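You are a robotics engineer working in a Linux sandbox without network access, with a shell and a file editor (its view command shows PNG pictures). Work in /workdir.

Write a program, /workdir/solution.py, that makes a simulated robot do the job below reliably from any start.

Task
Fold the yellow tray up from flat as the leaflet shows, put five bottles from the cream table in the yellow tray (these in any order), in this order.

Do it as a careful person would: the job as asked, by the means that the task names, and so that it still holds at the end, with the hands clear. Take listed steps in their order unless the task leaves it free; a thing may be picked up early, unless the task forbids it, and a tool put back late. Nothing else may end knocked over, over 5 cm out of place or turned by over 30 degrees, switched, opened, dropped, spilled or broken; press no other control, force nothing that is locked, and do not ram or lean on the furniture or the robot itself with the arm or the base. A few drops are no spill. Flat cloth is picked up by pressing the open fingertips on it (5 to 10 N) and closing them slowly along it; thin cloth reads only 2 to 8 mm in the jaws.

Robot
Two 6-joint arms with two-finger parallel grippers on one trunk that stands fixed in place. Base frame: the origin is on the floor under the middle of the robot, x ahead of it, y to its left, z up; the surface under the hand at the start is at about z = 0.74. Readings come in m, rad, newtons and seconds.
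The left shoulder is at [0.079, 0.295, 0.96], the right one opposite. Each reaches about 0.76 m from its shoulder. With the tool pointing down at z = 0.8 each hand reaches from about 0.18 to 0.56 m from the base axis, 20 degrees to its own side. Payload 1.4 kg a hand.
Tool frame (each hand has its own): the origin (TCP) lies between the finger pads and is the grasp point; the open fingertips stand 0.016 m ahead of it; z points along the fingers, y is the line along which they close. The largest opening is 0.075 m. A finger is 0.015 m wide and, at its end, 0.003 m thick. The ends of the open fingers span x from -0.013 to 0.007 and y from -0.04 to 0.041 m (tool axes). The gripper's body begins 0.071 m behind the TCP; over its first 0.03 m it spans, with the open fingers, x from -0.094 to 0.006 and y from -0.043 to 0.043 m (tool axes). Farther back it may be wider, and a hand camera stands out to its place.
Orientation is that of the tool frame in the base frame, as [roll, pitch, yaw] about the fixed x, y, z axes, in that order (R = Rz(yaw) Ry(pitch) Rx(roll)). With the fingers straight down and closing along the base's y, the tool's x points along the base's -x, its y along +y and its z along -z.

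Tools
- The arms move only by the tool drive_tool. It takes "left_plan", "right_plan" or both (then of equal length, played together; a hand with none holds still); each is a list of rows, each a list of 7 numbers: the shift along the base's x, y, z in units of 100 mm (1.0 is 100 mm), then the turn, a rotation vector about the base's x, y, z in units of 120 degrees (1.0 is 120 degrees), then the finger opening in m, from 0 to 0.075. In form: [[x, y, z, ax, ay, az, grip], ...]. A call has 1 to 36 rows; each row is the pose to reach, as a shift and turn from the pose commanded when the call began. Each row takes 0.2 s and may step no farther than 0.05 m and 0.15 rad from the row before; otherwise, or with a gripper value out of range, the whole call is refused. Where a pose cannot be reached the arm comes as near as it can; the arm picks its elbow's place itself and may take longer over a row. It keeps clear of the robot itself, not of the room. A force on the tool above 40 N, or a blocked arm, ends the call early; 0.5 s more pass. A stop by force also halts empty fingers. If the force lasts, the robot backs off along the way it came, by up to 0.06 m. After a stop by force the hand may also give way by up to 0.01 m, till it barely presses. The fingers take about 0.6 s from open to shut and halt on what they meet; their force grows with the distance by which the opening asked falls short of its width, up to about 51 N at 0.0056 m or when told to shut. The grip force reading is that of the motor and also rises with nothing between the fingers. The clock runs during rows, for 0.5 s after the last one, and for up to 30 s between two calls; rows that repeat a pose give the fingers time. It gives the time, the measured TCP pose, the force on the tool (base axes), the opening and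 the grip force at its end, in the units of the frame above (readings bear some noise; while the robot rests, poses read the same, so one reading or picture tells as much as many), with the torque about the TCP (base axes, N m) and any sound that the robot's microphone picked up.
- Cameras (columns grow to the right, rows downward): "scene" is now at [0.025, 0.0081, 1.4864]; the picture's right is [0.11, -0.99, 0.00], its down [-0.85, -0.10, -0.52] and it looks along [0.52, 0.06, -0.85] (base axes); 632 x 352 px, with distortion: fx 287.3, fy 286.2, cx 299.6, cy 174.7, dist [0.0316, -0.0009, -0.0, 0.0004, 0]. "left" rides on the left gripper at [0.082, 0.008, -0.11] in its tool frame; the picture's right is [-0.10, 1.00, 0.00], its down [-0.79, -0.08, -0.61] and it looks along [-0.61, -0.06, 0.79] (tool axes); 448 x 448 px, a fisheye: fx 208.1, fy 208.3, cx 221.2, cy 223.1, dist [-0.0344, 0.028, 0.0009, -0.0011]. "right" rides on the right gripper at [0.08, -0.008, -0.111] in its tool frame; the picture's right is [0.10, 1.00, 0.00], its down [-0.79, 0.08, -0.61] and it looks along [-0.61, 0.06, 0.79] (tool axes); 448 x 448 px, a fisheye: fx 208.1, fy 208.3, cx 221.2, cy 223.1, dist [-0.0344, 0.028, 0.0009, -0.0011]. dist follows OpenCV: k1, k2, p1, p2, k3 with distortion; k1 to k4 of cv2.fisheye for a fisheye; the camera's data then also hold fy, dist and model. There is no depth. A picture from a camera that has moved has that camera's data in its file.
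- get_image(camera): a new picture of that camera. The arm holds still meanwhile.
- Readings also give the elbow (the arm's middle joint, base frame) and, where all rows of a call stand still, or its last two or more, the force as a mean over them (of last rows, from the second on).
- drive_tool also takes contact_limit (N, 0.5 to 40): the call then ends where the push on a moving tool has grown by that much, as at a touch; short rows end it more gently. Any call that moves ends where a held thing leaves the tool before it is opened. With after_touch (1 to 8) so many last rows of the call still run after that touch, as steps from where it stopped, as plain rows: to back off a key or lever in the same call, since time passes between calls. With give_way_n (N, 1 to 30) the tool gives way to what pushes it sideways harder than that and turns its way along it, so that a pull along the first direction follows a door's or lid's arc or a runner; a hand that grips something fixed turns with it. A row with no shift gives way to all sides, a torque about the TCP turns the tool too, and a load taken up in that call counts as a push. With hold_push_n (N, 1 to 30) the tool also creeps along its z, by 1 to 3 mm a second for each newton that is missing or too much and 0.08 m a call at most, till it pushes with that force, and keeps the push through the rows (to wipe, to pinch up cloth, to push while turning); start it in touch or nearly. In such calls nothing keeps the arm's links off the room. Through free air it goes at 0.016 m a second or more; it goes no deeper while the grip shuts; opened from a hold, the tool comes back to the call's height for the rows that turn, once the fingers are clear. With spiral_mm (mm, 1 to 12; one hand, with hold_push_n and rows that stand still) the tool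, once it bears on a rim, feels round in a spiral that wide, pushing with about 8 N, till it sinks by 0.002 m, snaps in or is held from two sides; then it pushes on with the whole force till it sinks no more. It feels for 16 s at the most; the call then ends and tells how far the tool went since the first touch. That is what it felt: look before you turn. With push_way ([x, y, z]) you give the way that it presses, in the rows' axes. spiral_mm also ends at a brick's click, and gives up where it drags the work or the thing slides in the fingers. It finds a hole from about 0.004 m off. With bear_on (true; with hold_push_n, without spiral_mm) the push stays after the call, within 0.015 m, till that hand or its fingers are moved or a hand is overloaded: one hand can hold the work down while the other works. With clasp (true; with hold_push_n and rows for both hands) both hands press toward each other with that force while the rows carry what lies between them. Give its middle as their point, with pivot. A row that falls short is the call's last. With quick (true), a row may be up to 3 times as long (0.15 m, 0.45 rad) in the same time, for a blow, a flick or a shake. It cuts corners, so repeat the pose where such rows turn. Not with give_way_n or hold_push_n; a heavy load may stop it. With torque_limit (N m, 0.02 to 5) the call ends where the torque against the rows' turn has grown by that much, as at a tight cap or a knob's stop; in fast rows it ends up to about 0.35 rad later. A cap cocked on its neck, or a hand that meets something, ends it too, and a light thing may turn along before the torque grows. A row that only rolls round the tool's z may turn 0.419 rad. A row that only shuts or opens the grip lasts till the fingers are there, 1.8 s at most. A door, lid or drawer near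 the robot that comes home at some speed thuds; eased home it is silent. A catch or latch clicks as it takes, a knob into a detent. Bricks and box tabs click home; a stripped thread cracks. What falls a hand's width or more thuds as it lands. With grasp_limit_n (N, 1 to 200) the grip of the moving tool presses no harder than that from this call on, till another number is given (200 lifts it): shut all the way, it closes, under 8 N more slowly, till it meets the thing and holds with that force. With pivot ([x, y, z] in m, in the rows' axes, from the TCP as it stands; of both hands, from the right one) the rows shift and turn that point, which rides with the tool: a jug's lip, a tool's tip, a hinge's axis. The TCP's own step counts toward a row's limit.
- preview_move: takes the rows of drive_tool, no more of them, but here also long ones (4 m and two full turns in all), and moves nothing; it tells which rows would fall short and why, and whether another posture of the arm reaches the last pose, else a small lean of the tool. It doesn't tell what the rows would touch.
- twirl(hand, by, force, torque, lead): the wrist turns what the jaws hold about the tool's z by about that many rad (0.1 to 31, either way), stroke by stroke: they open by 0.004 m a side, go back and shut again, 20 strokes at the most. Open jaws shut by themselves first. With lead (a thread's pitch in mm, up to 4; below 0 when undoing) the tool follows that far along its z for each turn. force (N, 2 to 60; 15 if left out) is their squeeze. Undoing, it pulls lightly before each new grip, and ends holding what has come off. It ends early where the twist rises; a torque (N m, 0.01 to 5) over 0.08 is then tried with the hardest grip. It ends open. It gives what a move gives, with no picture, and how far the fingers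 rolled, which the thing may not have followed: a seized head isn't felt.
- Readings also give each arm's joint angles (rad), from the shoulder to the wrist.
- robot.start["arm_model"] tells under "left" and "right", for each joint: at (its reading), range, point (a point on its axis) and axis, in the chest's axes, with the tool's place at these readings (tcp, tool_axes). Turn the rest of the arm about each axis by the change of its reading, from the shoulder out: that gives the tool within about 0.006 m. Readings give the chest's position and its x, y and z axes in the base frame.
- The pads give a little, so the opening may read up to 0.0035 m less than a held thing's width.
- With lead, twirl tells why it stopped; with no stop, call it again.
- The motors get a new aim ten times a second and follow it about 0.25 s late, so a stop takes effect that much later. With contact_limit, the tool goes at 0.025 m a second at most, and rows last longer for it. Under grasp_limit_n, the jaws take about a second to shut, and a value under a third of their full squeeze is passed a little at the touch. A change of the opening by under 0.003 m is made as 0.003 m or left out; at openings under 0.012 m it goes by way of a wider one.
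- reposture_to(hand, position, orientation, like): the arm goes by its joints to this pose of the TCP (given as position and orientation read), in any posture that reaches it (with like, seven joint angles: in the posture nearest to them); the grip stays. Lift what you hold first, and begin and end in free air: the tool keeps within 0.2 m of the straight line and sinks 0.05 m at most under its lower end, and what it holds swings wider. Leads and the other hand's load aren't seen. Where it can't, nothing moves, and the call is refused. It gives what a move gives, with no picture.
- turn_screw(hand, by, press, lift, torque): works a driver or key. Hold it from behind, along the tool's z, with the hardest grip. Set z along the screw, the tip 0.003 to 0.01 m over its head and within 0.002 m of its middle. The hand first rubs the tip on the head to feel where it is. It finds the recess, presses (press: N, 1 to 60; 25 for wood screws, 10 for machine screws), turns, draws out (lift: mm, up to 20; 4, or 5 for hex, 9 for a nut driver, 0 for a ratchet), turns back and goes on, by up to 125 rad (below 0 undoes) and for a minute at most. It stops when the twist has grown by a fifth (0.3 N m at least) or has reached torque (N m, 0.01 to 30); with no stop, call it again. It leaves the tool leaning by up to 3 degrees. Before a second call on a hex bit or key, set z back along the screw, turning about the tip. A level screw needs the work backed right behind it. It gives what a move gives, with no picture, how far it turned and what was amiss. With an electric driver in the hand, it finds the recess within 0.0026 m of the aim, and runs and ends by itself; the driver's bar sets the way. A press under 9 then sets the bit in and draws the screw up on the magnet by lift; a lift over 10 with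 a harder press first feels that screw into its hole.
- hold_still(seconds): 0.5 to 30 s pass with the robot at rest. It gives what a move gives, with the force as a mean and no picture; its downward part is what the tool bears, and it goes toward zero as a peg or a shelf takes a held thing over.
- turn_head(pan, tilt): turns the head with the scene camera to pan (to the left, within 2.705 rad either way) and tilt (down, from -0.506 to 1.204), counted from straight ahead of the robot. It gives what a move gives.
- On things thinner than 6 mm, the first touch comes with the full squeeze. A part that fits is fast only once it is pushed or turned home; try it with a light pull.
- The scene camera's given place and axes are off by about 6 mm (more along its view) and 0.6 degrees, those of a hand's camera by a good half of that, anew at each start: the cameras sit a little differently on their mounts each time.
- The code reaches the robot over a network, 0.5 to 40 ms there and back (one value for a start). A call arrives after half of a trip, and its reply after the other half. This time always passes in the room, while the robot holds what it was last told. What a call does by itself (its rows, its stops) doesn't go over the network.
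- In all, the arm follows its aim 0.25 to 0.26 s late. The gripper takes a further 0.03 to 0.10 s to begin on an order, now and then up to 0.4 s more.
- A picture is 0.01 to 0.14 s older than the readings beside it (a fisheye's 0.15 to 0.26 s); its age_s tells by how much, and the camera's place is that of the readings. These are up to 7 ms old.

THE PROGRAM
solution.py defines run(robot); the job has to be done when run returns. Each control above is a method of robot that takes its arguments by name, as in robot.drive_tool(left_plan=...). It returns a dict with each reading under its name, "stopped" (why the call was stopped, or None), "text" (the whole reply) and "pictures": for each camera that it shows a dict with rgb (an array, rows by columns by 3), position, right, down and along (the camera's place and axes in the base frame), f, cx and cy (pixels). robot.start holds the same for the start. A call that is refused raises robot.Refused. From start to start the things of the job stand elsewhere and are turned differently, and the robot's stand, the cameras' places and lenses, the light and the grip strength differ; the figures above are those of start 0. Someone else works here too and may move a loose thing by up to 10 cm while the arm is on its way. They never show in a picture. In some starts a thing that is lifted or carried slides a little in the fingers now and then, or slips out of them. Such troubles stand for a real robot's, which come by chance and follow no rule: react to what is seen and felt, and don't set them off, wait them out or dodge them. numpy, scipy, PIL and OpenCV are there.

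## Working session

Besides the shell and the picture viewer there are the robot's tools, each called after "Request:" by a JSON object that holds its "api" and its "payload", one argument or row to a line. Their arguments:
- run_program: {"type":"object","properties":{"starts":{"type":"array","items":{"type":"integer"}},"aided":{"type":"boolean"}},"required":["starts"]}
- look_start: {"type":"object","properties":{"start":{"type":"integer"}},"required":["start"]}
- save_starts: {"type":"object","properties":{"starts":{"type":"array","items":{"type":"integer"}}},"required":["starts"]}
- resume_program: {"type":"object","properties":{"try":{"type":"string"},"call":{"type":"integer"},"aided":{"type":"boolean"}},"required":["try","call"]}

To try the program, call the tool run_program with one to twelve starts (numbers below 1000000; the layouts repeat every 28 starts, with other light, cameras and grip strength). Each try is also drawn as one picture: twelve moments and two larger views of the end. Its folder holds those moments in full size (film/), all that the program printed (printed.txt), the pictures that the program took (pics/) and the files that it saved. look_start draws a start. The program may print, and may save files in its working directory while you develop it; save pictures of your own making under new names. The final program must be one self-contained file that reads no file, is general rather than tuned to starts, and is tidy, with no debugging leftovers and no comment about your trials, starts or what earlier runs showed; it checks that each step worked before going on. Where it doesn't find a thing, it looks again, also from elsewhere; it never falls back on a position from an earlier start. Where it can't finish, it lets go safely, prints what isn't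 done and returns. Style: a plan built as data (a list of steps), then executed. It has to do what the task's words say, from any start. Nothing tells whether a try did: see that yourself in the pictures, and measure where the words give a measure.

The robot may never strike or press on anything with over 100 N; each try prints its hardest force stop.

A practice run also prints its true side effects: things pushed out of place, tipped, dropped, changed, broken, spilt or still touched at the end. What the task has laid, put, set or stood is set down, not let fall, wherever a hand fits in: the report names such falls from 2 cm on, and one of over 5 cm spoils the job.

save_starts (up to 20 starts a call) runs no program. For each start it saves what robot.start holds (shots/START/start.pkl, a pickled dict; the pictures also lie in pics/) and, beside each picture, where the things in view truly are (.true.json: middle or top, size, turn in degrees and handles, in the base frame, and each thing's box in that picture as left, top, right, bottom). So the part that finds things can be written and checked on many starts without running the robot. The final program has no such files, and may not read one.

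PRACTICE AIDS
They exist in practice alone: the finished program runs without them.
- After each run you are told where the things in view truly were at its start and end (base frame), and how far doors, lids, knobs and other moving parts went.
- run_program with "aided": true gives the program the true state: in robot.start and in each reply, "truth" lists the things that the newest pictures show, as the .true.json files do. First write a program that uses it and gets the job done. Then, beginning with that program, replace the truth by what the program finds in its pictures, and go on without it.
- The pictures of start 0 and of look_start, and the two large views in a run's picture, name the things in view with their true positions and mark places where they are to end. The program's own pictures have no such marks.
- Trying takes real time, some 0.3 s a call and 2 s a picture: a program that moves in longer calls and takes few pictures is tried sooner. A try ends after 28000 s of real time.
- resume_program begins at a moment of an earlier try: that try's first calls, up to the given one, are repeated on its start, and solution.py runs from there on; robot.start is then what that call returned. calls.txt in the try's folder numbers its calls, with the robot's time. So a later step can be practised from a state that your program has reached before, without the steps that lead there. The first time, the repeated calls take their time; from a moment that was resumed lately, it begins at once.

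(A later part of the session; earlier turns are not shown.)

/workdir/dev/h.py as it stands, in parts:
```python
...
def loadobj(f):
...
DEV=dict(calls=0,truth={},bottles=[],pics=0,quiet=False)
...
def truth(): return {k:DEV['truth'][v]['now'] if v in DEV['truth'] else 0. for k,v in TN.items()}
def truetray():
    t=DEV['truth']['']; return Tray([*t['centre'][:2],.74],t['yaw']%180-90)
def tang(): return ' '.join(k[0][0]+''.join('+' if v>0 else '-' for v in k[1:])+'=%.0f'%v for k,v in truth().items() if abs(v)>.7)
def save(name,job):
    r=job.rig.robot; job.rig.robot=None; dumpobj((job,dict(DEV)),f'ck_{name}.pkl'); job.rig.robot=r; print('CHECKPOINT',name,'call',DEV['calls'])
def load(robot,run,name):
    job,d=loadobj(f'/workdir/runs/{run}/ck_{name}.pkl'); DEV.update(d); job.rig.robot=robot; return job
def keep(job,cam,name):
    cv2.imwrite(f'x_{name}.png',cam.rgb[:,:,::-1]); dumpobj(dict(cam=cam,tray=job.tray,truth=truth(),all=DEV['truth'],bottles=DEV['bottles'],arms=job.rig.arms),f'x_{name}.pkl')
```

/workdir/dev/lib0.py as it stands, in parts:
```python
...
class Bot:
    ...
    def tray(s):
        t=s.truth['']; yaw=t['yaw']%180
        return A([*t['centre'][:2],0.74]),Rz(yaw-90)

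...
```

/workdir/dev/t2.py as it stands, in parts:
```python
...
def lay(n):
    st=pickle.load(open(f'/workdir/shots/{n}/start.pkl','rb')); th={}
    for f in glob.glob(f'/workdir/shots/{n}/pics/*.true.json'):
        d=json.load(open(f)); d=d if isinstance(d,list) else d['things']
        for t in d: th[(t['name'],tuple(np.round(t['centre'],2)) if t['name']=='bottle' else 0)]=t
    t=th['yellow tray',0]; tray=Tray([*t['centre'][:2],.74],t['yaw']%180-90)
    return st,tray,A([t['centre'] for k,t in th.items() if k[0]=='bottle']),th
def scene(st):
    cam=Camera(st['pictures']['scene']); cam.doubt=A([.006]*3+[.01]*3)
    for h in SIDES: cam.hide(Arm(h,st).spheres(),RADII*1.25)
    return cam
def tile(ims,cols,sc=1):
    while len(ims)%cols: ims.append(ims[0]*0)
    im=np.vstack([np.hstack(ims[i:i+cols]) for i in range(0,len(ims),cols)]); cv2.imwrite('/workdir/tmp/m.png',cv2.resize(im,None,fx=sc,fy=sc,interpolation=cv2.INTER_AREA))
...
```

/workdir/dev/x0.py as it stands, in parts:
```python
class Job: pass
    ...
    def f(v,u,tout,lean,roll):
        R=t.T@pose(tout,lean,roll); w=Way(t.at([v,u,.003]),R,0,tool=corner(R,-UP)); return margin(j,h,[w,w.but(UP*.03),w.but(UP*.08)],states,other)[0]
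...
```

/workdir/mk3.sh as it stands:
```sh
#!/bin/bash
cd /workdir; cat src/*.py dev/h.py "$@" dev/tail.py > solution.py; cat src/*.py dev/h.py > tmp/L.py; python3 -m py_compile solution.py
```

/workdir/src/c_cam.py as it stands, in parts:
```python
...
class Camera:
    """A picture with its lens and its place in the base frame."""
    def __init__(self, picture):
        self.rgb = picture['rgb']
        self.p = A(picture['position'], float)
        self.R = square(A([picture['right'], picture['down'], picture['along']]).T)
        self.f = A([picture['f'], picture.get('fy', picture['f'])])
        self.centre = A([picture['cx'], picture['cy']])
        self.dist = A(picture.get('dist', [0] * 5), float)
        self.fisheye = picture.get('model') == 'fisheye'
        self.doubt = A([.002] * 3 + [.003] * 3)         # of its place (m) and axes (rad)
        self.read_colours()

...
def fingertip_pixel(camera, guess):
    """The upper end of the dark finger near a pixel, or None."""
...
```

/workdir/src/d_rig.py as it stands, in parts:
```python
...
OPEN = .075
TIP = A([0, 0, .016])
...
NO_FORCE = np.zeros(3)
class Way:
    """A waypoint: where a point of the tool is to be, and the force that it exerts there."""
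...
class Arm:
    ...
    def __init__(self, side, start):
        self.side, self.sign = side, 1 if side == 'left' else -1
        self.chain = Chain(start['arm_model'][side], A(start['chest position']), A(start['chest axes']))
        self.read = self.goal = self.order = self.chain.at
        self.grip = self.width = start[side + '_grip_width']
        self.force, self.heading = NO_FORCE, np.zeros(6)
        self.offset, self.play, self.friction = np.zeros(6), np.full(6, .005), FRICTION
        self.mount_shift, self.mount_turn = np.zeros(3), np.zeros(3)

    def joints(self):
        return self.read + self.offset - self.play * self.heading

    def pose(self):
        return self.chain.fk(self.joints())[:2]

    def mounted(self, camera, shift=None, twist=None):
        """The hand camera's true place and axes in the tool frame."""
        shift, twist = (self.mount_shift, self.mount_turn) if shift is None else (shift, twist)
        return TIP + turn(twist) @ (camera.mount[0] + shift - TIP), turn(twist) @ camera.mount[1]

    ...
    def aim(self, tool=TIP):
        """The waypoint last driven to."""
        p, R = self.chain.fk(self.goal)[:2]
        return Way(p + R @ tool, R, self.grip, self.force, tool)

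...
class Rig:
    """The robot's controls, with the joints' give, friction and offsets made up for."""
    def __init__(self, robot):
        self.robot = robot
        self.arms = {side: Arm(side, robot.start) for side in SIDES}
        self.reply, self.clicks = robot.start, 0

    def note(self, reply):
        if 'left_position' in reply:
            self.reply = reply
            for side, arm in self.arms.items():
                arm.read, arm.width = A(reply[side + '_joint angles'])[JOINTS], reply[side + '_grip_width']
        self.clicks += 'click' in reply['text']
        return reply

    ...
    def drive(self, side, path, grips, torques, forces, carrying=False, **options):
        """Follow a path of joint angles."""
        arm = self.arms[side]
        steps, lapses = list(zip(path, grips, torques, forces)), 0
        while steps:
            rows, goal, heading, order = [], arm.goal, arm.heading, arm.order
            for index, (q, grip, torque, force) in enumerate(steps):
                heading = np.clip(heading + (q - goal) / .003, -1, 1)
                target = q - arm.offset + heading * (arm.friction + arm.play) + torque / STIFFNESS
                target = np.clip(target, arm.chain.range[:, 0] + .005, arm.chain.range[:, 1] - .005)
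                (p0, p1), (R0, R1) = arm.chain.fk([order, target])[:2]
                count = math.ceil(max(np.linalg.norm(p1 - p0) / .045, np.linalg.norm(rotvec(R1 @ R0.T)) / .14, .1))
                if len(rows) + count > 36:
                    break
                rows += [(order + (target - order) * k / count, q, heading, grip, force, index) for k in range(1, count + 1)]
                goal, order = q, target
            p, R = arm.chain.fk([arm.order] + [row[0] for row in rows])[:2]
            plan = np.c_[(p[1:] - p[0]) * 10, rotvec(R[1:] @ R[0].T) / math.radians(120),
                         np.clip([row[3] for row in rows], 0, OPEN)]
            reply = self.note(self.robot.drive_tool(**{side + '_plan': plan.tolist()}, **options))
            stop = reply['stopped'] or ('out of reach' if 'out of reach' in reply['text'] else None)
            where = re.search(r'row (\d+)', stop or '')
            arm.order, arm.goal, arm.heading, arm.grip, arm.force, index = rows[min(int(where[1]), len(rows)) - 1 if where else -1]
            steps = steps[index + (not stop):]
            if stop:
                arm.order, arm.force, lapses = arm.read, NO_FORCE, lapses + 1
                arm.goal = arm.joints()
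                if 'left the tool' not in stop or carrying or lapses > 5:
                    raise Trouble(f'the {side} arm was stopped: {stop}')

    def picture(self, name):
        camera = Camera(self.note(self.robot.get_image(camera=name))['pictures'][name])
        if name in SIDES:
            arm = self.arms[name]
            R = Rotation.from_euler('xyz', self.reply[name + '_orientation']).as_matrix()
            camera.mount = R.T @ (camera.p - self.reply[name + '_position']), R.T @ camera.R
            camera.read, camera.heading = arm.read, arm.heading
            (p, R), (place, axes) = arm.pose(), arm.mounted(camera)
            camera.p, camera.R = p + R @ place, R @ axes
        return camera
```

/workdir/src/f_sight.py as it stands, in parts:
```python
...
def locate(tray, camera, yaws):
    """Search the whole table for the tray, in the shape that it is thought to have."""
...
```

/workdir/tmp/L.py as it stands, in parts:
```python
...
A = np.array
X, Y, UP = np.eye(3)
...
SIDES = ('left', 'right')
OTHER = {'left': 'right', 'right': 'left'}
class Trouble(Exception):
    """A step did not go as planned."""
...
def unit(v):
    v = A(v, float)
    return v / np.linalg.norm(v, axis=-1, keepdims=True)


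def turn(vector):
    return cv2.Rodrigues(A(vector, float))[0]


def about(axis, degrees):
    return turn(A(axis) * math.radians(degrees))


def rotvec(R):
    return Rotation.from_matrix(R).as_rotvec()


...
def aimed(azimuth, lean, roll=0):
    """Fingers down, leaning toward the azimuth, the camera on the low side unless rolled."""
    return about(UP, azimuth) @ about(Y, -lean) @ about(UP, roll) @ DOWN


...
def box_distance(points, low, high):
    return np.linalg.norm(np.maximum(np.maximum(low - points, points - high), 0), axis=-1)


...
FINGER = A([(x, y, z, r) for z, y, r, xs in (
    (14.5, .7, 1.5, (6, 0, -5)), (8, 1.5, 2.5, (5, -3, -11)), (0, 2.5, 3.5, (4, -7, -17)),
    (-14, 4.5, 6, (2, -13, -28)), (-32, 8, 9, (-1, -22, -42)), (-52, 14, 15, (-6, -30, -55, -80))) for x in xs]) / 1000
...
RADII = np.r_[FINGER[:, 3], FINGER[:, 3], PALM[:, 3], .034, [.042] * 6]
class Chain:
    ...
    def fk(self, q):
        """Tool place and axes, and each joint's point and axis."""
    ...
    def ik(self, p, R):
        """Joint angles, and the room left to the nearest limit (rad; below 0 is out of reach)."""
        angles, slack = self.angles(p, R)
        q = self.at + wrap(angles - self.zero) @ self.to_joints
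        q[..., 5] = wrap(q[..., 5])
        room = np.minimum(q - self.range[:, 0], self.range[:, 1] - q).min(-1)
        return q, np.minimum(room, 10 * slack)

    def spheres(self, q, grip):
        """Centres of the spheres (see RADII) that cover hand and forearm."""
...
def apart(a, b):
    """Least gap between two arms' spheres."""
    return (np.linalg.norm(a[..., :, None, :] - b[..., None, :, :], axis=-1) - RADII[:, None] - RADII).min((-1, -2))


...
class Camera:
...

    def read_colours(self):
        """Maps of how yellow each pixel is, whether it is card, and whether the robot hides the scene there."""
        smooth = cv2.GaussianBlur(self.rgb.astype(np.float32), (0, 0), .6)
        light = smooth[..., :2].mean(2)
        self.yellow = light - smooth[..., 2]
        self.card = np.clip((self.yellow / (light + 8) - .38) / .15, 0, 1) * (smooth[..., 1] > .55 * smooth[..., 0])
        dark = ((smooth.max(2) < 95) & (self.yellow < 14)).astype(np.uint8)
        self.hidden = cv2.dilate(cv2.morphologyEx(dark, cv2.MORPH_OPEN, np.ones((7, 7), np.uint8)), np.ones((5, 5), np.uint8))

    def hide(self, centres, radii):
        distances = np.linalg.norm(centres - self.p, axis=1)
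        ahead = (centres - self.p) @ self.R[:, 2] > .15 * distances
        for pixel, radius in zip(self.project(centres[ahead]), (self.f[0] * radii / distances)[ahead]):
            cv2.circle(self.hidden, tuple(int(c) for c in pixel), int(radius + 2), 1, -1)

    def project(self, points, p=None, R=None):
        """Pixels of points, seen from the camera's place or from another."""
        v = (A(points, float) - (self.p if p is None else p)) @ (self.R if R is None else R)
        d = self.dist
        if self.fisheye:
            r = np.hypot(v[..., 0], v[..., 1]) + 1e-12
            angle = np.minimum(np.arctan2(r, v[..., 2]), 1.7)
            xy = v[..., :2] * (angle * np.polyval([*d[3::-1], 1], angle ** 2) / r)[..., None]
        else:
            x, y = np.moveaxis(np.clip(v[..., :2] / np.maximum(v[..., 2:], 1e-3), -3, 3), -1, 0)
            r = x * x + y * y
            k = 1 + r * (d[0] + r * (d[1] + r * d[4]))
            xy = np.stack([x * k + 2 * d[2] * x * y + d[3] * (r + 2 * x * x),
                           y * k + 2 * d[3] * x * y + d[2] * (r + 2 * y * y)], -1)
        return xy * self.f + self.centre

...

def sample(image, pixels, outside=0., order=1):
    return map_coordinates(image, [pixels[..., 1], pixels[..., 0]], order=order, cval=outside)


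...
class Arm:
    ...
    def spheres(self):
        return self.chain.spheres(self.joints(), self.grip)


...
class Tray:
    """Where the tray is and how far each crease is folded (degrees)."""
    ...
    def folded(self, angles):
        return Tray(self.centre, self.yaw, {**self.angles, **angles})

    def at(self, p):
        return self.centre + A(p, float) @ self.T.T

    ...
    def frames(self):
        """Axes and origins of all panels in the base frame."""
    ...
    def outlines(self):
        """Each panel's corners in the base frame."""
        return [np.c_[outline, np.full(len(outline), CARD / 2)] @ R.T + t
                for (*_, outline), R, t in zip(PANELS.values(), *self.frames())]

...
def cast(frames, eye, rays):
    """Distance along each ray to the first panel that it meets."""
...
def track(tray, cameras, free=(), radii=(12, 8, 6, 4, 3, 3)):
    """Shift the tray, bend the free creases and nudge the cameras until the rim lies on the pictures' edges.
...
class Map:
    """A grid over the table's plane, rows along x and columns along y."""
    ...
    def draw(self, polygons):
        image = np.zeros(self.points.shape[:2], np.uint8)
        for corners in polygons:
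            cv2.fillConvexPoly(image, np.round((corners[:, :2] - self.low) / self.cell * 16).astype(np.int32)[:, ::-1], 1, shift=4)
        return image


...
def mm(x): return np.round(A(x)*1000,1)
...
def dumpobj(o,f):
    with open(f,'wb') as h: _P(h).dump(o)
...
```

View /workdir/tmp/m.png

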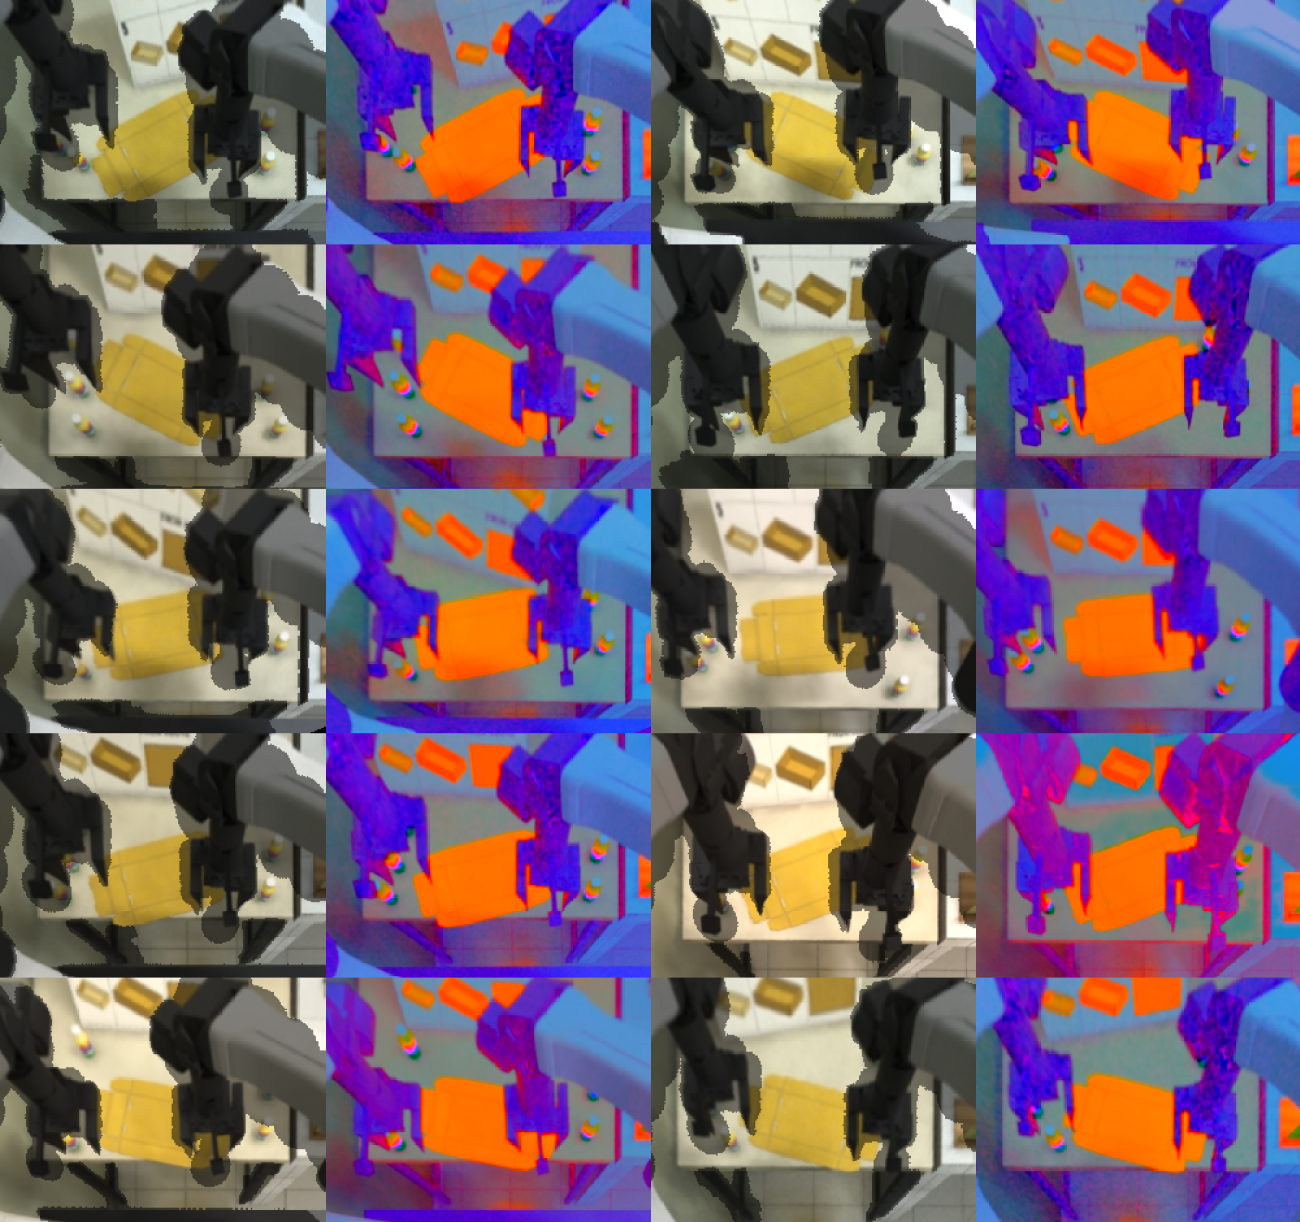

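```bash
cd /workdir && python3 - <<'E'
s=open('/workdir/src/c_cam.py').read()
a=s.index("    def read_colours"); b=s.index("    def project")
s=s[:a]+'''    def read_colours(self):
        """Maps of how yellow each pixel is, and whether it shows card, a bottle's label or the robot."""
        smooth = cv2.GaussianBlur(self.rgb.astype(np.float32), (0, 0), .6)
        red, green, blue = np.moveaxis(smooth, -1, 0)
        self.light = (red + green) / 2
        self.yellow = self.light - blue
        self.card = ramp(self.yellow / (self.light + 8), .38, .53) * (green > .58 * red) * (red > .9 * green)
        self.label = np.max([ramp((a - b) / (a + b + 30), low, low + .1) for a, b, low in (
            (red, green, .22), (blue, red, .04), (green, red, .08))], 0)
        dark = ((smooth.max(2) < 95) & (np.ptp(smooth, axis=2) < 16)).astype(np.uint8)
        self.hidden = grown(cv2.morphologyEx(dark, cv2.MORPH_OPEN, np.ones((7, 7), np.uint8)), 2)
        self.arms = np.zeros_like(dark)

    def hide(self, centres, radii):
        """Mark what lies behind these spheres."""
        distances = np.linalg.norm(centres - self.p, axis=1)
        ahead = (centres - self.p) @ self.R[:, 2] > .15 * distances
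        for pixel, radius in zip(self.project(centres[ahead]), (self.f[0] * radii / distances)[ahead]):
            cv2.circle(self.arms, tuple(int(c) for c in pixel), int(radius + 2), 1, -1)
        self.hidden |= self.arms

'''+s[b:]
s=s.replace('''def sample(image''','''def ramp(value, low, high):
    return np.clip((value - low) / (high - low), 0, 1)


def grown(mask, cells):
    return cv2.dilate(mask.astype(np.uint8), cv2.getStructuringElement(cv2.MORPH_ELLIPSE, (2 * cells + 1,) * 2))


def sample(image''')
open('/workdir/src/c_cam.py','w').write(s)
E
cat > src/g_room.py <<'E'

# ---------------------------------------------------------------- the bottles

RADIUS, HEIGHT = .019, .076
# Marks on a bottle: height, sideways offset, radius, and the weights of label colour and of yellow there.
MARKS = A([(h, w, RADIUS, 1, 0) for h in (.004, .021, .028) for w in (-.014, 0, .014)]
          + [(h, w, RADIUS, 0, .7) for h in (.043, .052) for w in (-.015, 0, .015)]
          + [(HEIGHT, w, 0, -1, -1) for w in (-.007, 0, .007)]
          + [(h, w, 0, -.7, 0) for h in (.004, .025) for w in (-.024, .024)]
          + [(.047, w, 0, 0, -.3) for w in (-.024, .024)]
          + [(-.007, w, RADIUS, -.7, 0) for w in (-.008, .008)])


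class Bottle:
    def __init__(self, foot, axis=UP):
        self.foot, self.axis = A(foot, float), A(axis, float)

    @property
    def middle(self):
        return self.foot + self.axis * HEIGHT / 2

    @property
    def standing(self):
        return self.axis[2] > .5

    def distance(self, points):
        along = (points - self.foot) @ self.axis
        out = np.linalg.norm(points - self.foot - along[..., None] * self.axis, axis=-1)
        return np.hypot(np.maximum(out - RADIUS, 0), np.maximum(np.maximum(along - HEIGHT, -along), 0))


def likeness(cameras, tray, feet, axes):
    """How much the pictures look as if a bottle were at each of these places (1 is a full match)."""
    total, seen = 0, 0
    for camera in cameras:
        side = unit(np.cross(axes, camera.p - feet))
        height, offset, radius = MARKS.T[:3, :, None]
        points = (feet[:, None] + axes[:, None] * height + side[:, None] * offset
                  + np.cross(side, axes)[:, None] * np.sqrt(np.maximum(radius ** 2 - offset ** 2, 0)))
        pixels = camera.project(points)
        line = feet + axes * .02 - camera.p
        covered = cast(tray.frames(), camera.p, unit(line)) < np.linalg.norm(line, axis=1) - RADIUS
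        shown = (1 - sample(camera.hidden, pixels, 1, 0)) * ~covered[:, None]
        total = total + (shown * sample(camera.label, pixels)) @ MARKS[:, 3] + (shown * sample(camera.card, pixels)) @ MARKS[:, 4]
        seen = seen + shown @ np.maximum(MARKS[:, 3:], 0).sum(1)
    return total / np.maximum(seen, np.maximum(MARKS[:, 3:], 0).sum())


def refine(bottle, cameras, tray, spans=(.012, .003)):
    """Move a bottle to where it fits the pictures best, and tell how well."""
    for span in spans:
        shifts = A(list(itertools.product(*[np.linspace(-span, span, 9)] * 2, [0] if bottle.standing else span * A([-900, -450, 0, 450, 900]))))
        axes = Rotation.from_rotvec(np.radians(shifts[:, 2:]) * UP).apply(bottle.axis)
        middles = bottle.middle + shifts * [1, 1, 0]
        scores = likeness(cameras, tray, middles - axes * HEIGHT / 2, axes)
        weight = np.maximum(scores - scores.max() + .04, 0)
        bottle.axis = unit(weight @ axes)
        bottle.foot = weight @ middles / weight.sum() - bottle.axis * HEIGHT / 2
    return scores.max()


# ---------------------------------------------------------------- the room

FINGERS = 2 * len(FINGER)
BACK = np.r_[np.tile(.016 - FINGER[:, 2], 2), np.full(len(RADII) - FINGERS, .1)]    # how far behind the fingertips
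BULK = RADII + np.interp(BACK, [0, .03, .1], [0, .002, .008])


class Room:
    """The table's edges, the leaflet and the bottles, as the cameras show them."""

    def __init__(self, camera, tray):
        self.z, self.bottles = tray.centre[2], []
        grid = Map(tray.centre[:2] - [.35, .6], tray.centre[:2] + [.5, .6], self.z, .004)
        pixels = camera.project(grid.points)
        light = np.log(sample(camera.light, pixels) + 10)
        light[(sample(camera.arms, pixels, 1, 0) > 0) | (grown(grid.draw(tray.outlines()), 3) > 0)] = np.nan
        x, y = tray.centre[:2]
        self.near = self.edge(light[::-1, abs(grid.y - y) < .3], grid.x[::-1], x - .08)
        band = light[(grid.x > self.near + .01) & (grid.x < self.near + .25)].T
        self.left, self.right = self.edge(band, grid.y, y + .25), self.edge(band[::-1], grid.y[::-1], y - .25)
        self.leaflet = None

    @staticmethod
    def edge(light, places, begin):
        """The first place from begin on where most of a band of the table turns dark."""
        drop = np.ma.masked_invalid(light[:-4] - light[4:])
        drop = np.ma.median(drop, axis=1).filled(0) * (drop.count(axis=1) >= 5)
        for i in range(np.argmin(abs(places - begin)), len(drop) - 4):
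            if drop[i] > .13:
                return places[i + 2 + np.argmax(drop[i:i + 4])]
        raise Trouble('an edge of the table was not found')

    def find_leaflet(self, camera, tray):
        """The leaflet's foot: the near side of the largest printed patch behind the tray."""
        grid = Map([tray.centre[0], self.right + .02], [tray.centre[0] + .45, self.left - .02], self.z, .004)
        pixels = camera.project(grid.points)
        light = np.log(sample(camera.light, pixels) + 10).astype(np.float32)
        busy = (abs(light - cv2.medianBlur(light, 5)) > .035) | (sample(camera.card, pixels) > .5)
        known = grown(grid.draw(tray.outlines()), 4) | grown(sample(camera.hidden, pixels, 1, 0), 3)
        for bottle in self.bottles:
            axis = bottle.foot + np.outer(np.linspace(0, HEIGHT, 6), bottle.axis)
            known |= (np.linalg.norm(pixels[..., None, :] - camera.project(axis), axis=-1).min(-1) < 11)
        busy &= known == 0
        _, labels = cv2.connectedComponents(grown(busy, 4))
        patch = busy & (labels == np.argmax(np.bincount(labels[busy], sample(camera.card, pixels)[busy], 1)))
        points = grid.points[patch][:, :2]
        if len(points) < 200:
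            raise Trouble('the leaflet was not found')
        axes = max((about(UP, yaw)[:2, :2] for yaw in range(-40, 41, 2)),
                   key=lambda R: np.percentile(points @ R[:, 0], .5) - np.median(points @ R[:, 0]))
        local = points @ axes
        front = np.percentile(local[:, 0], .5)
        foot = local[local[:, 0] < front + .07, 1]
        self.leaflet = axes, A([front - .005, foot.min() - .01, 0]), A([front + .15, foot.max() + .01, self.z + .28])

    def find_bottles(self, cameras, tray):
        grid = Map([self.near, self.right], [self.near + .6, self.left], self.z, .006)
        marked = np.max([sample(camera.label, camera.project(grid.points + .02 * UP)) for camera in cameras], 0) > .6
        places = grid.points[grown(marked, 4) > 0]
        poses = [(places, UP)] + [(places[::2] + UP * RADIUS - axis * HEIGHT / 2, axis)
                                  for axis in (swing(X, heading, Y) for heading in range(0, 360, 20))]
        feet, axes = np.concatenate([p for p, _ in poses]), np.concatenate([np.broadcast_to(a, p.shape) for p, a in poses])
        scores = likeness(cameras, tray, feet, axes) - .15 * (axes[:, 2] < .5) if len(feet) else np.zeros(0)
        self.bottles = []
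        while len(scores) and scores.max() > .3:
            bottle = Bottle(feet[np.argmax(scores)], axes[np.argmax(scores)])
            bottle.score = scores.max()
            refine(bottle, cameras, tray, (.006,))
            self.bottles.append(bottle)
            scores[np.min([bottle.distance(feet + axes * h) for h in (.015, .03, .06)], 0) < .012] = 0

E
cat > dev/t3.py <<'E'
exec(open('/workdir/dev/t2.py').read().split("if __name__")[0])
def topview(cam,room,tray,b=()):
    m=Map([.15,tray.centre[1]-.47],[.9,tray.centre[1]+.47],.74,.003); px=cam.project(m.points).astype(np.float32)
    im=cv2.remap(cam.rgb,px[...,0],px[...,1],cv2.INTER_LINEAR)[:,:,::-1].copy(); f=lambda p:tuple(int(v) for v in ((A(p[:2])-m.low)/m.cell)[::-1])
    cv2.rectangle(im,f([room.near,room.right]),f([1,room.left]),(255,0,0),1)
    if room.leaflet:
        R,lo,hi=room.leaflet; cv2.polylines(im,[A([f(R@A(p)) for p in((lo[0],lo[1]),(lo[0],hi[1]),(hi[0],hi[1]),(hi[0],lo[1]))])],True,(0,0,255),1)
    for p in b: cv2.circle(im,f(p),2,(255,0,255),-1)
    for o in room.bottles: cv2.circle(im,f(o.middle),7,(0,255,0) if o.standing else (0,0,255),1)
    return im[::-1,::-1].copy()
if __name__=='__main__':
  ims=[]; R={}
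  for n in range(28):
    st,T,b,th=lay(n); cam=scene(st); tray=Tray(T.centre,T.yaw); cam.doubt=A([.006]*3+[.03]*3); track(tray,[cam],radii=(24,16,12,8,6,4,3,3))
    try:
        room=Room(cam,tray); t0=time.time(); room.find_bottles([cam],tray); t1=time.time()-t0; room.find_leaflet(cam,tray)
    except Trouble as e: print(n,e); continue
    a,lo,hi=room.leaflet
    print(n,'c',mm(T.centre[:2]).astype(int),round(T.yaw),'near %.2f l %.2f r %.2f'%(room.near,room.left-T.centre[1],room.right-T.centre[1]),'leaf %.2f w %.2f'%(lo[0]-tray.centre[:2]@a[:,0],hi[1]-lo[1]),[(int(o.score*100),int(np.linalg.norm(b-o.middle,axis=1).min()*1000)) if o.standing else 'L%.2f'%o.score for o in room.bottles])
    R[n]=room
    if n in(1,17,25,8,9,0,21,15,24,12,27,6): ims.append(topview(cam,room,tray,b))
  tile(ims,4,1.1); dumpobj(R,'/workdir/tmp/rooms.pkl')
E
cat src/*.py dev/h.py > tmp/L.py; python3 dev/t3.py
```

```text
0 c [451 109] 28 near 0.29 l 0.37 r -0.41 leaf 0.17 w 0.15 [(34, 7)]
1 c [394 155] -16 near 0.24 l 0.43 r -0.36 leaf 0.25 w 0.49 [(31, 5)]
2 the leaflet was not found
3 c [413 193] -24 near 0.23 l 0.39 r -0.39 leaf 0.17 w 0.29 []
4 c [417 146] -6 near 0.29 l 0.38 r -0.40 leaf 0.10 w 0.38 []
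5 c [384 140] 3 near 0.29 l 0.39 r -0.39 leaf 0.23 w 0.24 []
6 c [488 134] -27 near 0.29 l 0.35 r -0.44 leaf 0.19 w 0.23 []
7 c [378 149] -13 near 0.24 l 0.38 r -0.41 leaf 0.10 w 0.34 []
8 c [455  29] -3 near 0.34 l 0.40 r -0.38 leaf 0.26 w 0.38 [(37, 16), (33, 16)]
9 c [536  55] 23 near 0.35 l 0.37 r -0.41 leaf 0.18 w 0.34 [(35, 8)]
10 c [441 210] 19 near 0.29 l 0.37 r -0.42 leaf 0.10 w 0.13 []
11 c [445  22] -17 near 0.28 l 0.46 r -0.33 leaf 0.16 w 0.26 []
12 c [440 169] 12 near 0.24 l 0.36 r -0.42 leaf 0.17 w 0.48 []
13 c [460 138] 3 near 0.29 l 0.39 r -0.39 leaf 0.17 w 0.25 []
14 an edge of the table was not found
15 c [511  31] 5 near 0.29 l 0.40 r -0.39 leaf 0.20 w 0.28 []
16 an edge of the table was not found
17 an edge of the table was not found
18 c [456 147] 14 near 0.34 l 0.38 r -0.40 leaf 0.19 w 0.32 []
19 c [431  49] 8 near 0.30 l 0.38 r -0.40 leaf 0.28 w 0.27 []
20 c [517 173] 6 near 0.35 l 0.41 r -0.37 leaf 0.21 w 0.22 []
21 c [527  33] 21 near 0.34 l 0.39 r -0.39 leaf 0.23 w 0.28 []
22 the leaflet was not found
23 an edge of the table was not found
24 c [450 137] -11 near 0.34 l 0.26 r -0.39 leaf 0.32 w 0.23 []
25 c [544 220] 23 near 0.39 l 0.36 r -0.43 leaf 0.08 w 0.42 []
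26 an edge of the table was not found
27 c [521  18] -15 near 0.40 l 0.42 r -0.37 leaf 0.33 w 0.40 []
```

View /workdir/tmp/m.png

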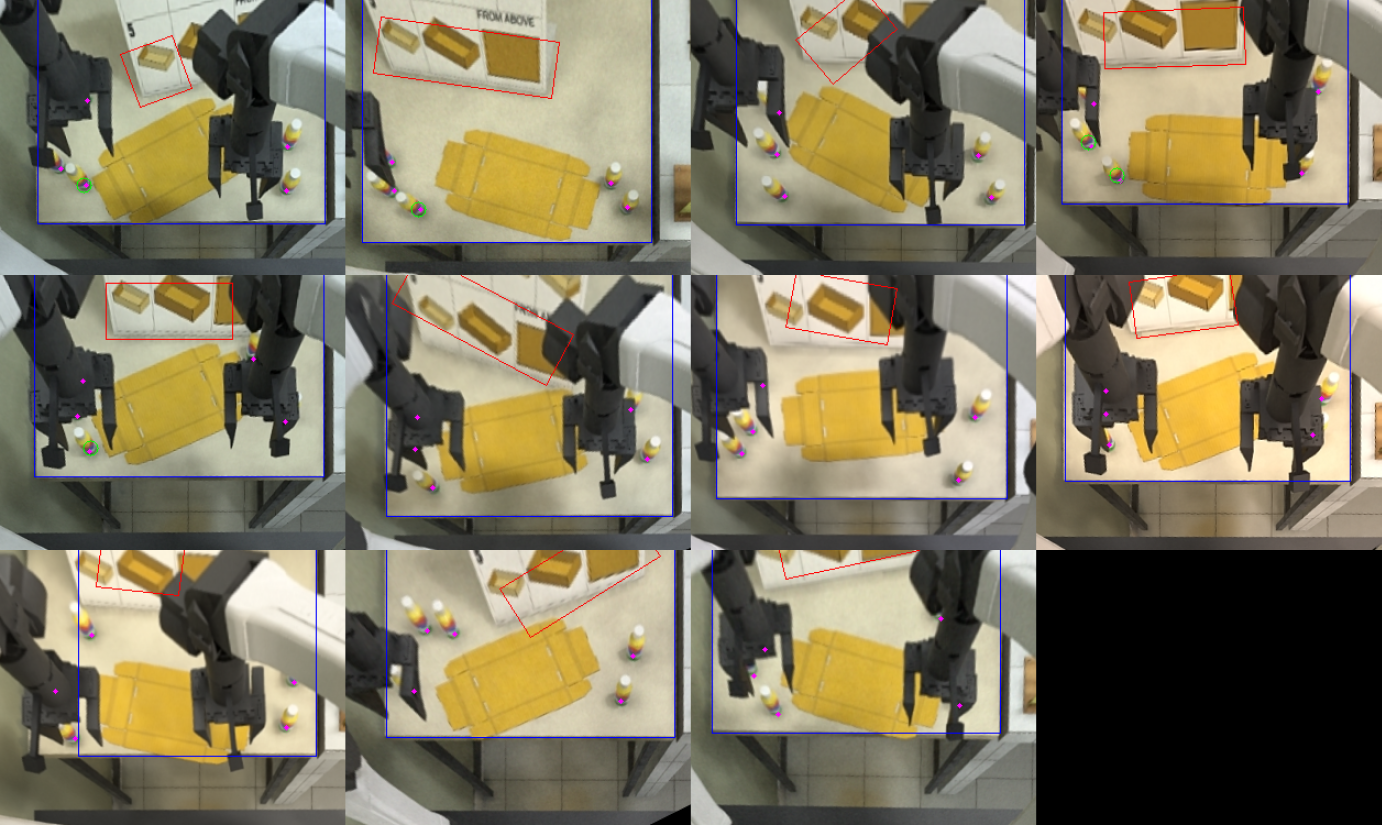

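```bash
cd /workdir && python3 - <<'E'
s=open('/workdir/src/d_rig.py').read()
s=s.replace("""        self.mount_shift, self.mount_turn = np.zeros(3), np.zeros(3)
""","""        self.mount, self.mount_shift, self.mount_turn = None, np.zeros(3), np.zeros(3)
        self.error, self.doubt = np.zeros(3), A([.02] * 3 + [.07] * 3)
        self.in_step = True
""")
s=s.replace("""    def mounted(self, camera, shift=None, twist=None):""","""    def mounted(self, shift=None, twist=None):""").replace("camera.mount[0] + shift - TIP), turn(twist) @ camera.mount[1]","self.mount[0] + shift - TIP), turn(twist) @ self.mount[1]")
s=s.replace("""        self.reply, self.clicks = robot.start, 0
""","""        self.reply, self.clicks, self.scene = robot.start, 0, None
""")
a=s.index("            if stop:\n"); 
s=s[:a]+'''            if stop:
                arm.order, arm.goal, arm.force, arm.in_step = arm.read, arm.joints(), NO_FORCE, False
                lapses += 1
                if 'left the tool' not in stop or carrying or lapses > 3:
                    raise Trouble(f'the {side} arm was stopped: {stop}')
                self.get_in_step(side)

    def get_in_step(self, side):
        """After a stop the commanded pose is unknown; command it anew."""
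        arm = self.arms[side]
        p, R = arm.chain.fk(arm.order)[:2]
        try:
            self.note(self.robot.reposture_to(hand=side, position=p.tolist(), like=np.insert(arm.order, 2, 0).tolist(),
                                              orientation=Rotation.from_matrix(R).as_euler('xyz').tolist()))
            arm.in_step = True
        except self.robot.Refused:
            pass

    def wait(self, seconds):
        self.note(self.robot.hold_still(seconds=seconds))

    def picture(self, name):
        camera = Camera(self.note(self.robot.get_image(camera=name))['pictures'][name])
        if name in SIDES:
            arm = self.arms[name]
            R = Rotation.from_euler('xyz', self.reply[name + '_orientation']).as_matrix()
            arm.mount = R.T @ (camera.p - self.reply[name + '_position']), R.T @ camera.R
            camera.read, camera.heading, camera.doubt = arm.read, arm.heading, arm.doubt
            (p, R), (place, axes) = arm.pose(), arm.mounted()
            camera.p, camera.R = p + R @ place, R @ axes
        elif self.scene:
            camera.p, camera.R, camera.doubt = *self.scene, A([.002] * 3 + [.003] * 3)
        for side, arm in self.arms.items():
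            if side != name:
                camera.hide(arm.spheres(), RADII * 1.2)
        return camera

'''
open('/workdir/src/d_rig.py','w').write(s)
s=open('/workdir/src/c_cam.py').read()
s=s.replace("self.doubt = A([.002] * 3 + [.003] * 3) ","self.doubt = A([.006] * 3 + [.01] * 3)  ")
open('/workdir/src/c_cam.py','w').write(s)
s=open('/workdir/src/f_sight.py').read()
s+='''
def calibrate(arm, tray, cameras):
    """Fit the arm's joint offsets and play, its camera's mount, and the tray's place to views of the blank."""
    tips = A([[.0083, y - .0007, .0119] for y in (-.0385, .0385)])
    shifts, (p, R) = [], arm.mount
    for camera, _ in cameras:
        pixels = [fingertip_pixel(camera, guess) for guess in camera.project(tips, p, R)]
        if all(pixel is not None for pixel in pixels):
            fit = least_squares(lambda x: (camera.project(tips, p + x, R) - pixels).ravel(), np.zeros(3))
            if abs(fit.fun).max() < 1:
                shifts.append(fit.x)
    shift, doubt = (np.median(shifts, 0), .0002) if shifts else (np.zeros(3), .003)

    def misfit(x):
        blank, errors = Tray(tray.centre + [*x[18:20], 0], tray.yaw + math.degrees(x[20])), []
        place, axes = arm.mounted(x[12:15], x[15:18])
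        for camera, seen in cameras:
            p, R = arm.chain.fk(camera.read + x[:6] - x[6:12] * camera.heading)[:2]
            errors += [(p + R @ place - blank.at(seen.local(camera.p))) / .0015,
                       rotvec(R @ axes @ camera.R.T @ seen.T @ blank.T.T) / .006]
        return np.r_[np.concatenate(errors), x[:6] / [.015, .015, .02, .04, .04, .04], (x[6:12] - .005) / .004,
                     (x[12:15] - shift) / doubt, x[15:18] / .004, x[18:] / [.006, .006, .015]]

    fit = least_squares(misfit, np.r_[arm.offset, arm.play, shift, np.zeros(6)], loss='soft_l1', x_scale=.01)
    x = fit.x
    arm.goal = arm.goal + x[:6] - arm.offset
    arm.offset, arm.play, arm.mount_shift, arm.mount_turn = x[:6], np.maximum(x[6:12], 0), x[12:15], x[15:18]
    tray.centre, tray.yaw = tray.centre + [*x[18:20], 0], tray.yaw + math.degrees(x[20])
    return fit

'''
open('/workdir/src/f_sight.py','w').write(s)
s=open('/workdir/src/g_room.py').read()
s=s.replace('''    def __init__(self, camera, tray):
        self.z, self.bottles = tray.centre[2], []
''','''    def __init__(self, tray):
        """Until it is surveyed, the room is taken to be as tight as the blank allows."""
        x, y, self.z = tray.centre
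        self.near, self.left, self.right, self.bottles = x - .1, max(y + .34, .39), y - .34, []
        self.leaflet = np.eye(2), A([x + .14, y - .3, 0]), A([x + .4, y + .3, self.z + .28])

    def gaps(self, spheres, radii=BULK):
        """From each sphere to the robot's stand, the wall, the counter and the leaflet."""
        axes, low, high = self.leaflet
        turned = np.concatenate([spheres[..., :2] @ axes, spheres[..., 2:]], -1)
        return np.min([box_distance(spheres, [-1, -1, 0], [.165, 1, .93]), self.left - spheres[..., 1],
                       box_distance(spheres, [self.near + .02, -2, 0], [2, self.right - .03, self.z + .13]),
                       box_distance(turned, low, high)], 0) - radii

    def find_edges(self, camera, tray):
''').replace("        self.leaflet = None\n","")
open('/workdir/src/g_room.py','w').write(s)
E
cat > src/i_job.py <<'E'

# ---------------------------------------------------------------- looking and getting about

TABLE = .74
HOME = {side: Way([.29, y, 1.01], aimed(0, 25), OPEN) for side, y in zip(SIDES, (.26, -.26))}


class Hands:
    """What is known of the tray and the room, and moves made with that knowledge."""

    def __init__(self, robot):
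        self.rig = Rig(robot)
        self.arms = self.rig.arms
        self.rng = np.random.default_rng(1)
        self.tray, self.room, self.surveyed = Tray([.45, .1, TABLE], 0), None, False

    def free(self, side, spheres, carried=None):
        """The least gap between an arm, in each of some postures, and everything else."""
        gaps = [self.room.gaps(spheres), spheres[..., 2] - TABLE - BULK - (0 if self.surveyed else HEIGHT),
                self.tray.distances(spheres).min(-1) - BULK]
        gaps += [bottle.distance(spheres) - BULK for bottle in self.room.bottles if bottle is not carried]
        return np.minimum(np.min(gaps, (0, -1)), apart(spheres, self.arms[OTHER[side]].spheres()) - .02)

    def travel(self, side, way):
        """Take a hand through free air to a waypoint in the base frame, round whatever is in the way."""
        arm = self.arms[side]
        chain = arm.chain
        if not arm.in_step:
            self.rig.get_in_step(side)
        end, room = chain.ik(way.p - arm.error - way.R @ way.tool, way.R)
        if room < -.05:
            raise Trouble(f'the {side} hand cannot reach that far')

        def raised(q, shift):
            p, R = chain.fk(q)[:2]
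            return np.clip(chain.ik(p + shift, R)[0], chain.range[:, 0] + .06, chain.range[:, 1] - .06)

        def route(vias):
            knots = A([arm.goal, *vias, end])
            along = np.r_[0, np.cumsum(np.linalg.norm(np.diff(knots, axis=0) * [1.3, 1.3, 1.3, 1, 1, .7], axis=1) + 1e-6)]
            count = math.ceil(along[-1] / .07) + 2
            share = np.arange(1, count + 1) / count
            eased = (share - .1 * np.sin(2 * np.pi * share)) * along[-1]
            path = np.stack([np.interp(eased, along, joint) for joint in knots.T], 1)
            grips = arm.grip + (way.grip - arm.grip) * np.clip(2 * share - .5, 0, 1)
            gaps = self.free(side, chain.spheres(np.r_[[arm.goal], path], np.r_[arm.grip, grips]))
            wanted = np.minimum(.02, np.minimum(gaps[0] + .03 * eased, gaps[-1] + .03 * (along[-1] - eased)))
            return (gaps[1:] - wanted).min() - .001 * along[-1], path, grips

        middle, home = (arm.goal + end) / 2, chain.ik(HOME[side].p - HOME[side].R @ TIP, HOME[side].R)[0]
        plans = [[]] + [[raised(arm.goal, UP * a), raised(middle, UP * b), raised(end, UP * c)] for a, b, c in (
            (0, .05, 0), (.04, .08, .04), (.08, .12, .08), (.13, .16, .13))] + [[raised(arm.goal, UP * .06), home, raised(end, UP * .06)]]
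        plans += [[raised(q, self.rng.normal(0, .04, 3) + UP * .07) for q in (arm.goal, middle, end)] for _ in range(40)]
        routes = []
        for vias in plans:
            routes.append(route(vias))
            if routes[-1][0] > -.005:
                break
        _, path, grips = max(routes, key=lambda r: r[0])
        if max(r[0] for r in routes) < -.02:
            raise Trouble(f'no free way for the {side} hand')
        self.rig.drive(side, path, grips, np.zeros((len(path), 6)), np.zeros((len(path), 3)))

    def go_home(self):
        for side, arm in self.arms.items():
            if np.linalg.norm(arm.aim().p - HOME[side].p) > .02 or arm.grip < OPEN:
                self.travel(side, HOME[side])

    def viewpoints(self, side, count):
        """Unlike postures from which a hand's camera sees much of the blank."""
        arm, rng, n = self.arms[side], self.rng, 1500
        tips = self.tray.centre + rng.uniform([-.25, -.25, .095], [.04, .25, .13], (n, 3))
        bearing = np.degrees(np.arctan2(*(tips - arm.chain.points[0]).T[1::-1]))
        R = A([aimed(b + rng.uniform(-50, 50), rng.uniform(0, 35), rng.uniform(-90, 90)) for b in bearing])
        q, room = arm.chain.ik(tips - R @ TIP, R)
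        q, R, tips = (column[room > .15] for column in (q, R, tips))
        place, axes = arm.mounted()
        corners = np.concatenate(self.tray.outlines())
        rays = unit((corners - (tips + R @ (place - TIP))[:, None]) @ R @ axes)
        seen = ((rays[..., 2] > .62) & (rays[..., 1] < .05)).sum(1) * (self.free(side, arm.chain.spheres(q, OPEN)) > .012)
        q, chosen = q[seen >= min(.6 * seen.max(), np.sort(seen)[-30:][0]) + 1e-9], [arm.goal]
        for _ in range(count):
            chosen.append(q[np.argmax(np.linalg.norm((q[:, None] - chosen) * [2, 2, 2, 1, 1, .6], axis=2).min(1))])
        p, R = arm.chain.fk(sorted(chosen[1:], key=lambda q: q[5]))[:2]
        return [Way(tcp + axes @ TIP, axes, OPEN) for tcp, axes in zip(p, R)]

    def calibrate(self, side):
        arm, views = self.arms[side], []
        self.rig.picture(side)
        for way in self.viewpoints(side, 7):
            self.travel(side, way)
            camera, seen = self.rig.picture(side), self.tray.folded({})
            camera.doubt = A([.02] * 3 + [.07] * 3)
            (expected, agreed), = track(seen, [camera], radii=(30, 22, 16, 12, 8, 6, 4, 3, 3, 3))
            print('  view', expected, agreed)
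            if agreed > max(40, .7 * expected):
                views.append((camera, seen))
                fit = calibrate(arm, self.tray, views)
        if len(views) < 4:
            raise Trouble(f'the {side} camera did not make out the blank')
        print(side, mm(arm.offset), mm(arm.play), mm(arm.mount_shift), 'rms', np.sqrt((fit.fun[:6*len(views)].reshape(-1,2,3)**2).mean((0,2)))*[1.5,6])
        arm.doubt = A([.003] * 3 + [.012] * 3)
        self.travel(side, HOME[side])

E
python3 - <<'E'
s=open('/workdir/dev/h.py').read()
a=s.index("def save(")
s=s[:a]+'''def save(name,job):
    r=job.rig.robot; job.rig.robot=None; dumpobj((job,dict(DEV)),f'ck_{name}.pkl'); job.rig.robot=r; print('CHECKPOINT',name,'call',DEV['calls'])
def load(robot,run,name):
    job,d=loadobj(f'/workdir/runs/{run}/ck_{name}.pkl'); DEV.update(d); job.rig.robot=robot; return job
def slim(cam):
    c=Camera.__new__(Camera); c.__dict__={k:v for k,v in cam.__dict__.items() if k not in('light','yellow','card','label','hidden')}; return c
def fat(c):
    arms=c.arms; c.read_colours(); c.arms=arms; c.hidden|=arms; return c
def keep(job,cams,name):
    dumpobj(dict(cams=[slim(c) for c in cams],tray=job.tray,room=job.room,truth=truth(),all=DEV['truth'],bottles=DEV['bottles'],arms=job.rig.arms),f'x_{name}.pkl')
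'''
open('/workdir/dev/h.py','w').write(s)
E
cat > dev/z1.py <<'E'
def run(robot):
    j=Hands(robot); cam=Camera(robot.start['pictures']['scene'])
    for a in j.arms.values(): cam.hide(a.spheres(),RADII*1.2)
    print(locate(j.tray,cam,range(-88,90,4))); j.room=Room(j.tray); j.go_home()
    cam=j.rig.picture('scene'); print(locate(j.tray,cam,range(-88,90,4)),track(j.tray,[cam])); keep(j,[cam],'first'); j.room=Room(j.tray)
    T=truetray(); print('err',mm(j.tray.centre-T.centre),j.tray.yaw-T.yaw)
    for h in SIDES: j.calibrate(h); print('err',mm(j.tray.centre-T.centre),j.tray.yaw-T.yaw)
    cams=[j.rig.picture(n) for n in('scene','left','right')]; keep(j,cams,'survey'); print(track(j.tray,cams).tolist(),'err',mm(j.tray.centre-T.centre),j.tray.yaw-T.yaw); save('cal',j)
E
./mk3.sh dev/z1.py && cat > dev/t4.py <<'E'
exec(open('/workdir/dev/t2.py').read().split("if __name__")[0])
class Fake:
    def __init__(s,st): s.start=st
for n in (25,10,8,27,7):
    st,T,b,th=lay(n); j=Hands(Fake(st)); j.tray=T; j.room=Room(T)
    def drive(side,path,grips,*a,**k):
        arm=j.arms[side]; arm.goal=arm.read=path[-1]; arm.grip=grips[-1]; print(len(path),end=' ')
    j.rig.drive=drive; t0=time.time(); j.go_home()
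    for h in SIDES:
        a=j.arms[h]; c=Camera(st['pictures'][h]); R=Rotation.from_euler('xyz',st[h+'_orientation']).as_matrix(); a.mount=R.T@(c.p-st[h+'_position']),R.T@c.R
        print('\n',n,h,'home',np.degrees(a.goal).round(),mm(j.free(h,a.spheres())))
        for w in j.viewpoints(h,7): j.travel(h,w); print(mm(T.local(w.p)).astype(int),end=' ')
        j.travel(h,HOME[h])
    print(time.time()-t0)
E
python3 dev/t4.py
```

```text
18 16 
 25 left home [ 12. -22. 113.  65.  95.  11.] 130.1
30 [-38 189 129] 27 [ 27 251 113] 32 [-198   97  115] 26 [-78 163 123] 28 [-262 -152  116] 30 [  2 -22 104] 50 [-201  122  108] 25 
 25 right home [ 12. -22. 113.  65.  95.  11.] 130.1
33 [-181 -118  128] 18 [-135  -99  125] 32 [-303 -109  128] 20 [-214   -8  104] 17 [-183 -154  119] 20 [-153   -5  124] 26 [-217 -132  111] 25 7.740201234817505
14 26 
 10 left home [ 12. -22. 113.  65.  95.  11.] 130.1
31 [-51 186 129] 18 [-22  17 117] 22 [ 49 222 118] 23 [-89 157 123] 24 [-110  -93  114] 21 [ -56 -180   99] 31 [ 32  23 126] 22 
 10 right home [ 12. -22. 113.  65.  95.  11.] 130.1
31 [-126 -153  123] 16 [-207 -178  122] 39 [-100  -76  121] 20 [ -33 -200  123] 21 [-146 -174  100] 29 [-45 -36 123] 21 [-114  -27  115] 34 6.784262657165527
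18 20 
 8 left home [ 12. -22. 113.  65.  95.  11.] 24.0
31 [ 37  52 108] 29 [-117   57  118] 22 [  0 196 101] 23 [-11 150 112] 18 [ -55 -120  101] 27 [-90 -28 108] 27 [-173  103  126] 22 
 8 right home [ 12. -22. 113.  65.  95.  11.] 130.1
32 [  37 -111  100] 27 [-103  -83  109] 21 [  40 -173  114] 25 [ -13 -122  126] 29 [ -76 -130  110] 20 [-82  14 122] 27 [-42  42 118] 42 6.31274676322937
19 19 
 27 left home [ 12. -22. 113.  65.  95.  11.] 24.0
31 [-105   17  106] 22 [-147  125  129] 31 [-93 174 121] 18 [-161  157  118] 24 [-145 -130  114] 25 [-198   91  127] 44 [-76 -73 115] 39 
 27 right home [ 12. -22. 113.  65.  95.  11.] 130.1
29 [ -83 -102  109] 34 [ 30 -87 129] 19 [  75 -179  116] 36 [-171 -273  128] 24 [ -89 -219  114] 38 [-120   57  107] 24 [-185  -62  107] 26 8.1603844165802
12 30 
 7 left home [ 12. -22. 113.  65.  95.  11.] 123.0
23 [-78  48 122] 18 [-77 208 121] 19 [-27 153 111] 21 [-31 -89 127] 17 [-26  -5 102] 32 [ -45 -242  128] 17 [ 14 -63 119] 23 
 7 right home [ 12. -22. 113.  65.  95.  11.] 130.0
28 [  -5 -205  113] 19 [ -51 -138   96] 18 [-37 -55 114] 30 [  22 -231  108] 33 [-14 -83 102] 36 [-101 -212  127] 18 [ 13 -83 127] 29 10.250762701034546
```

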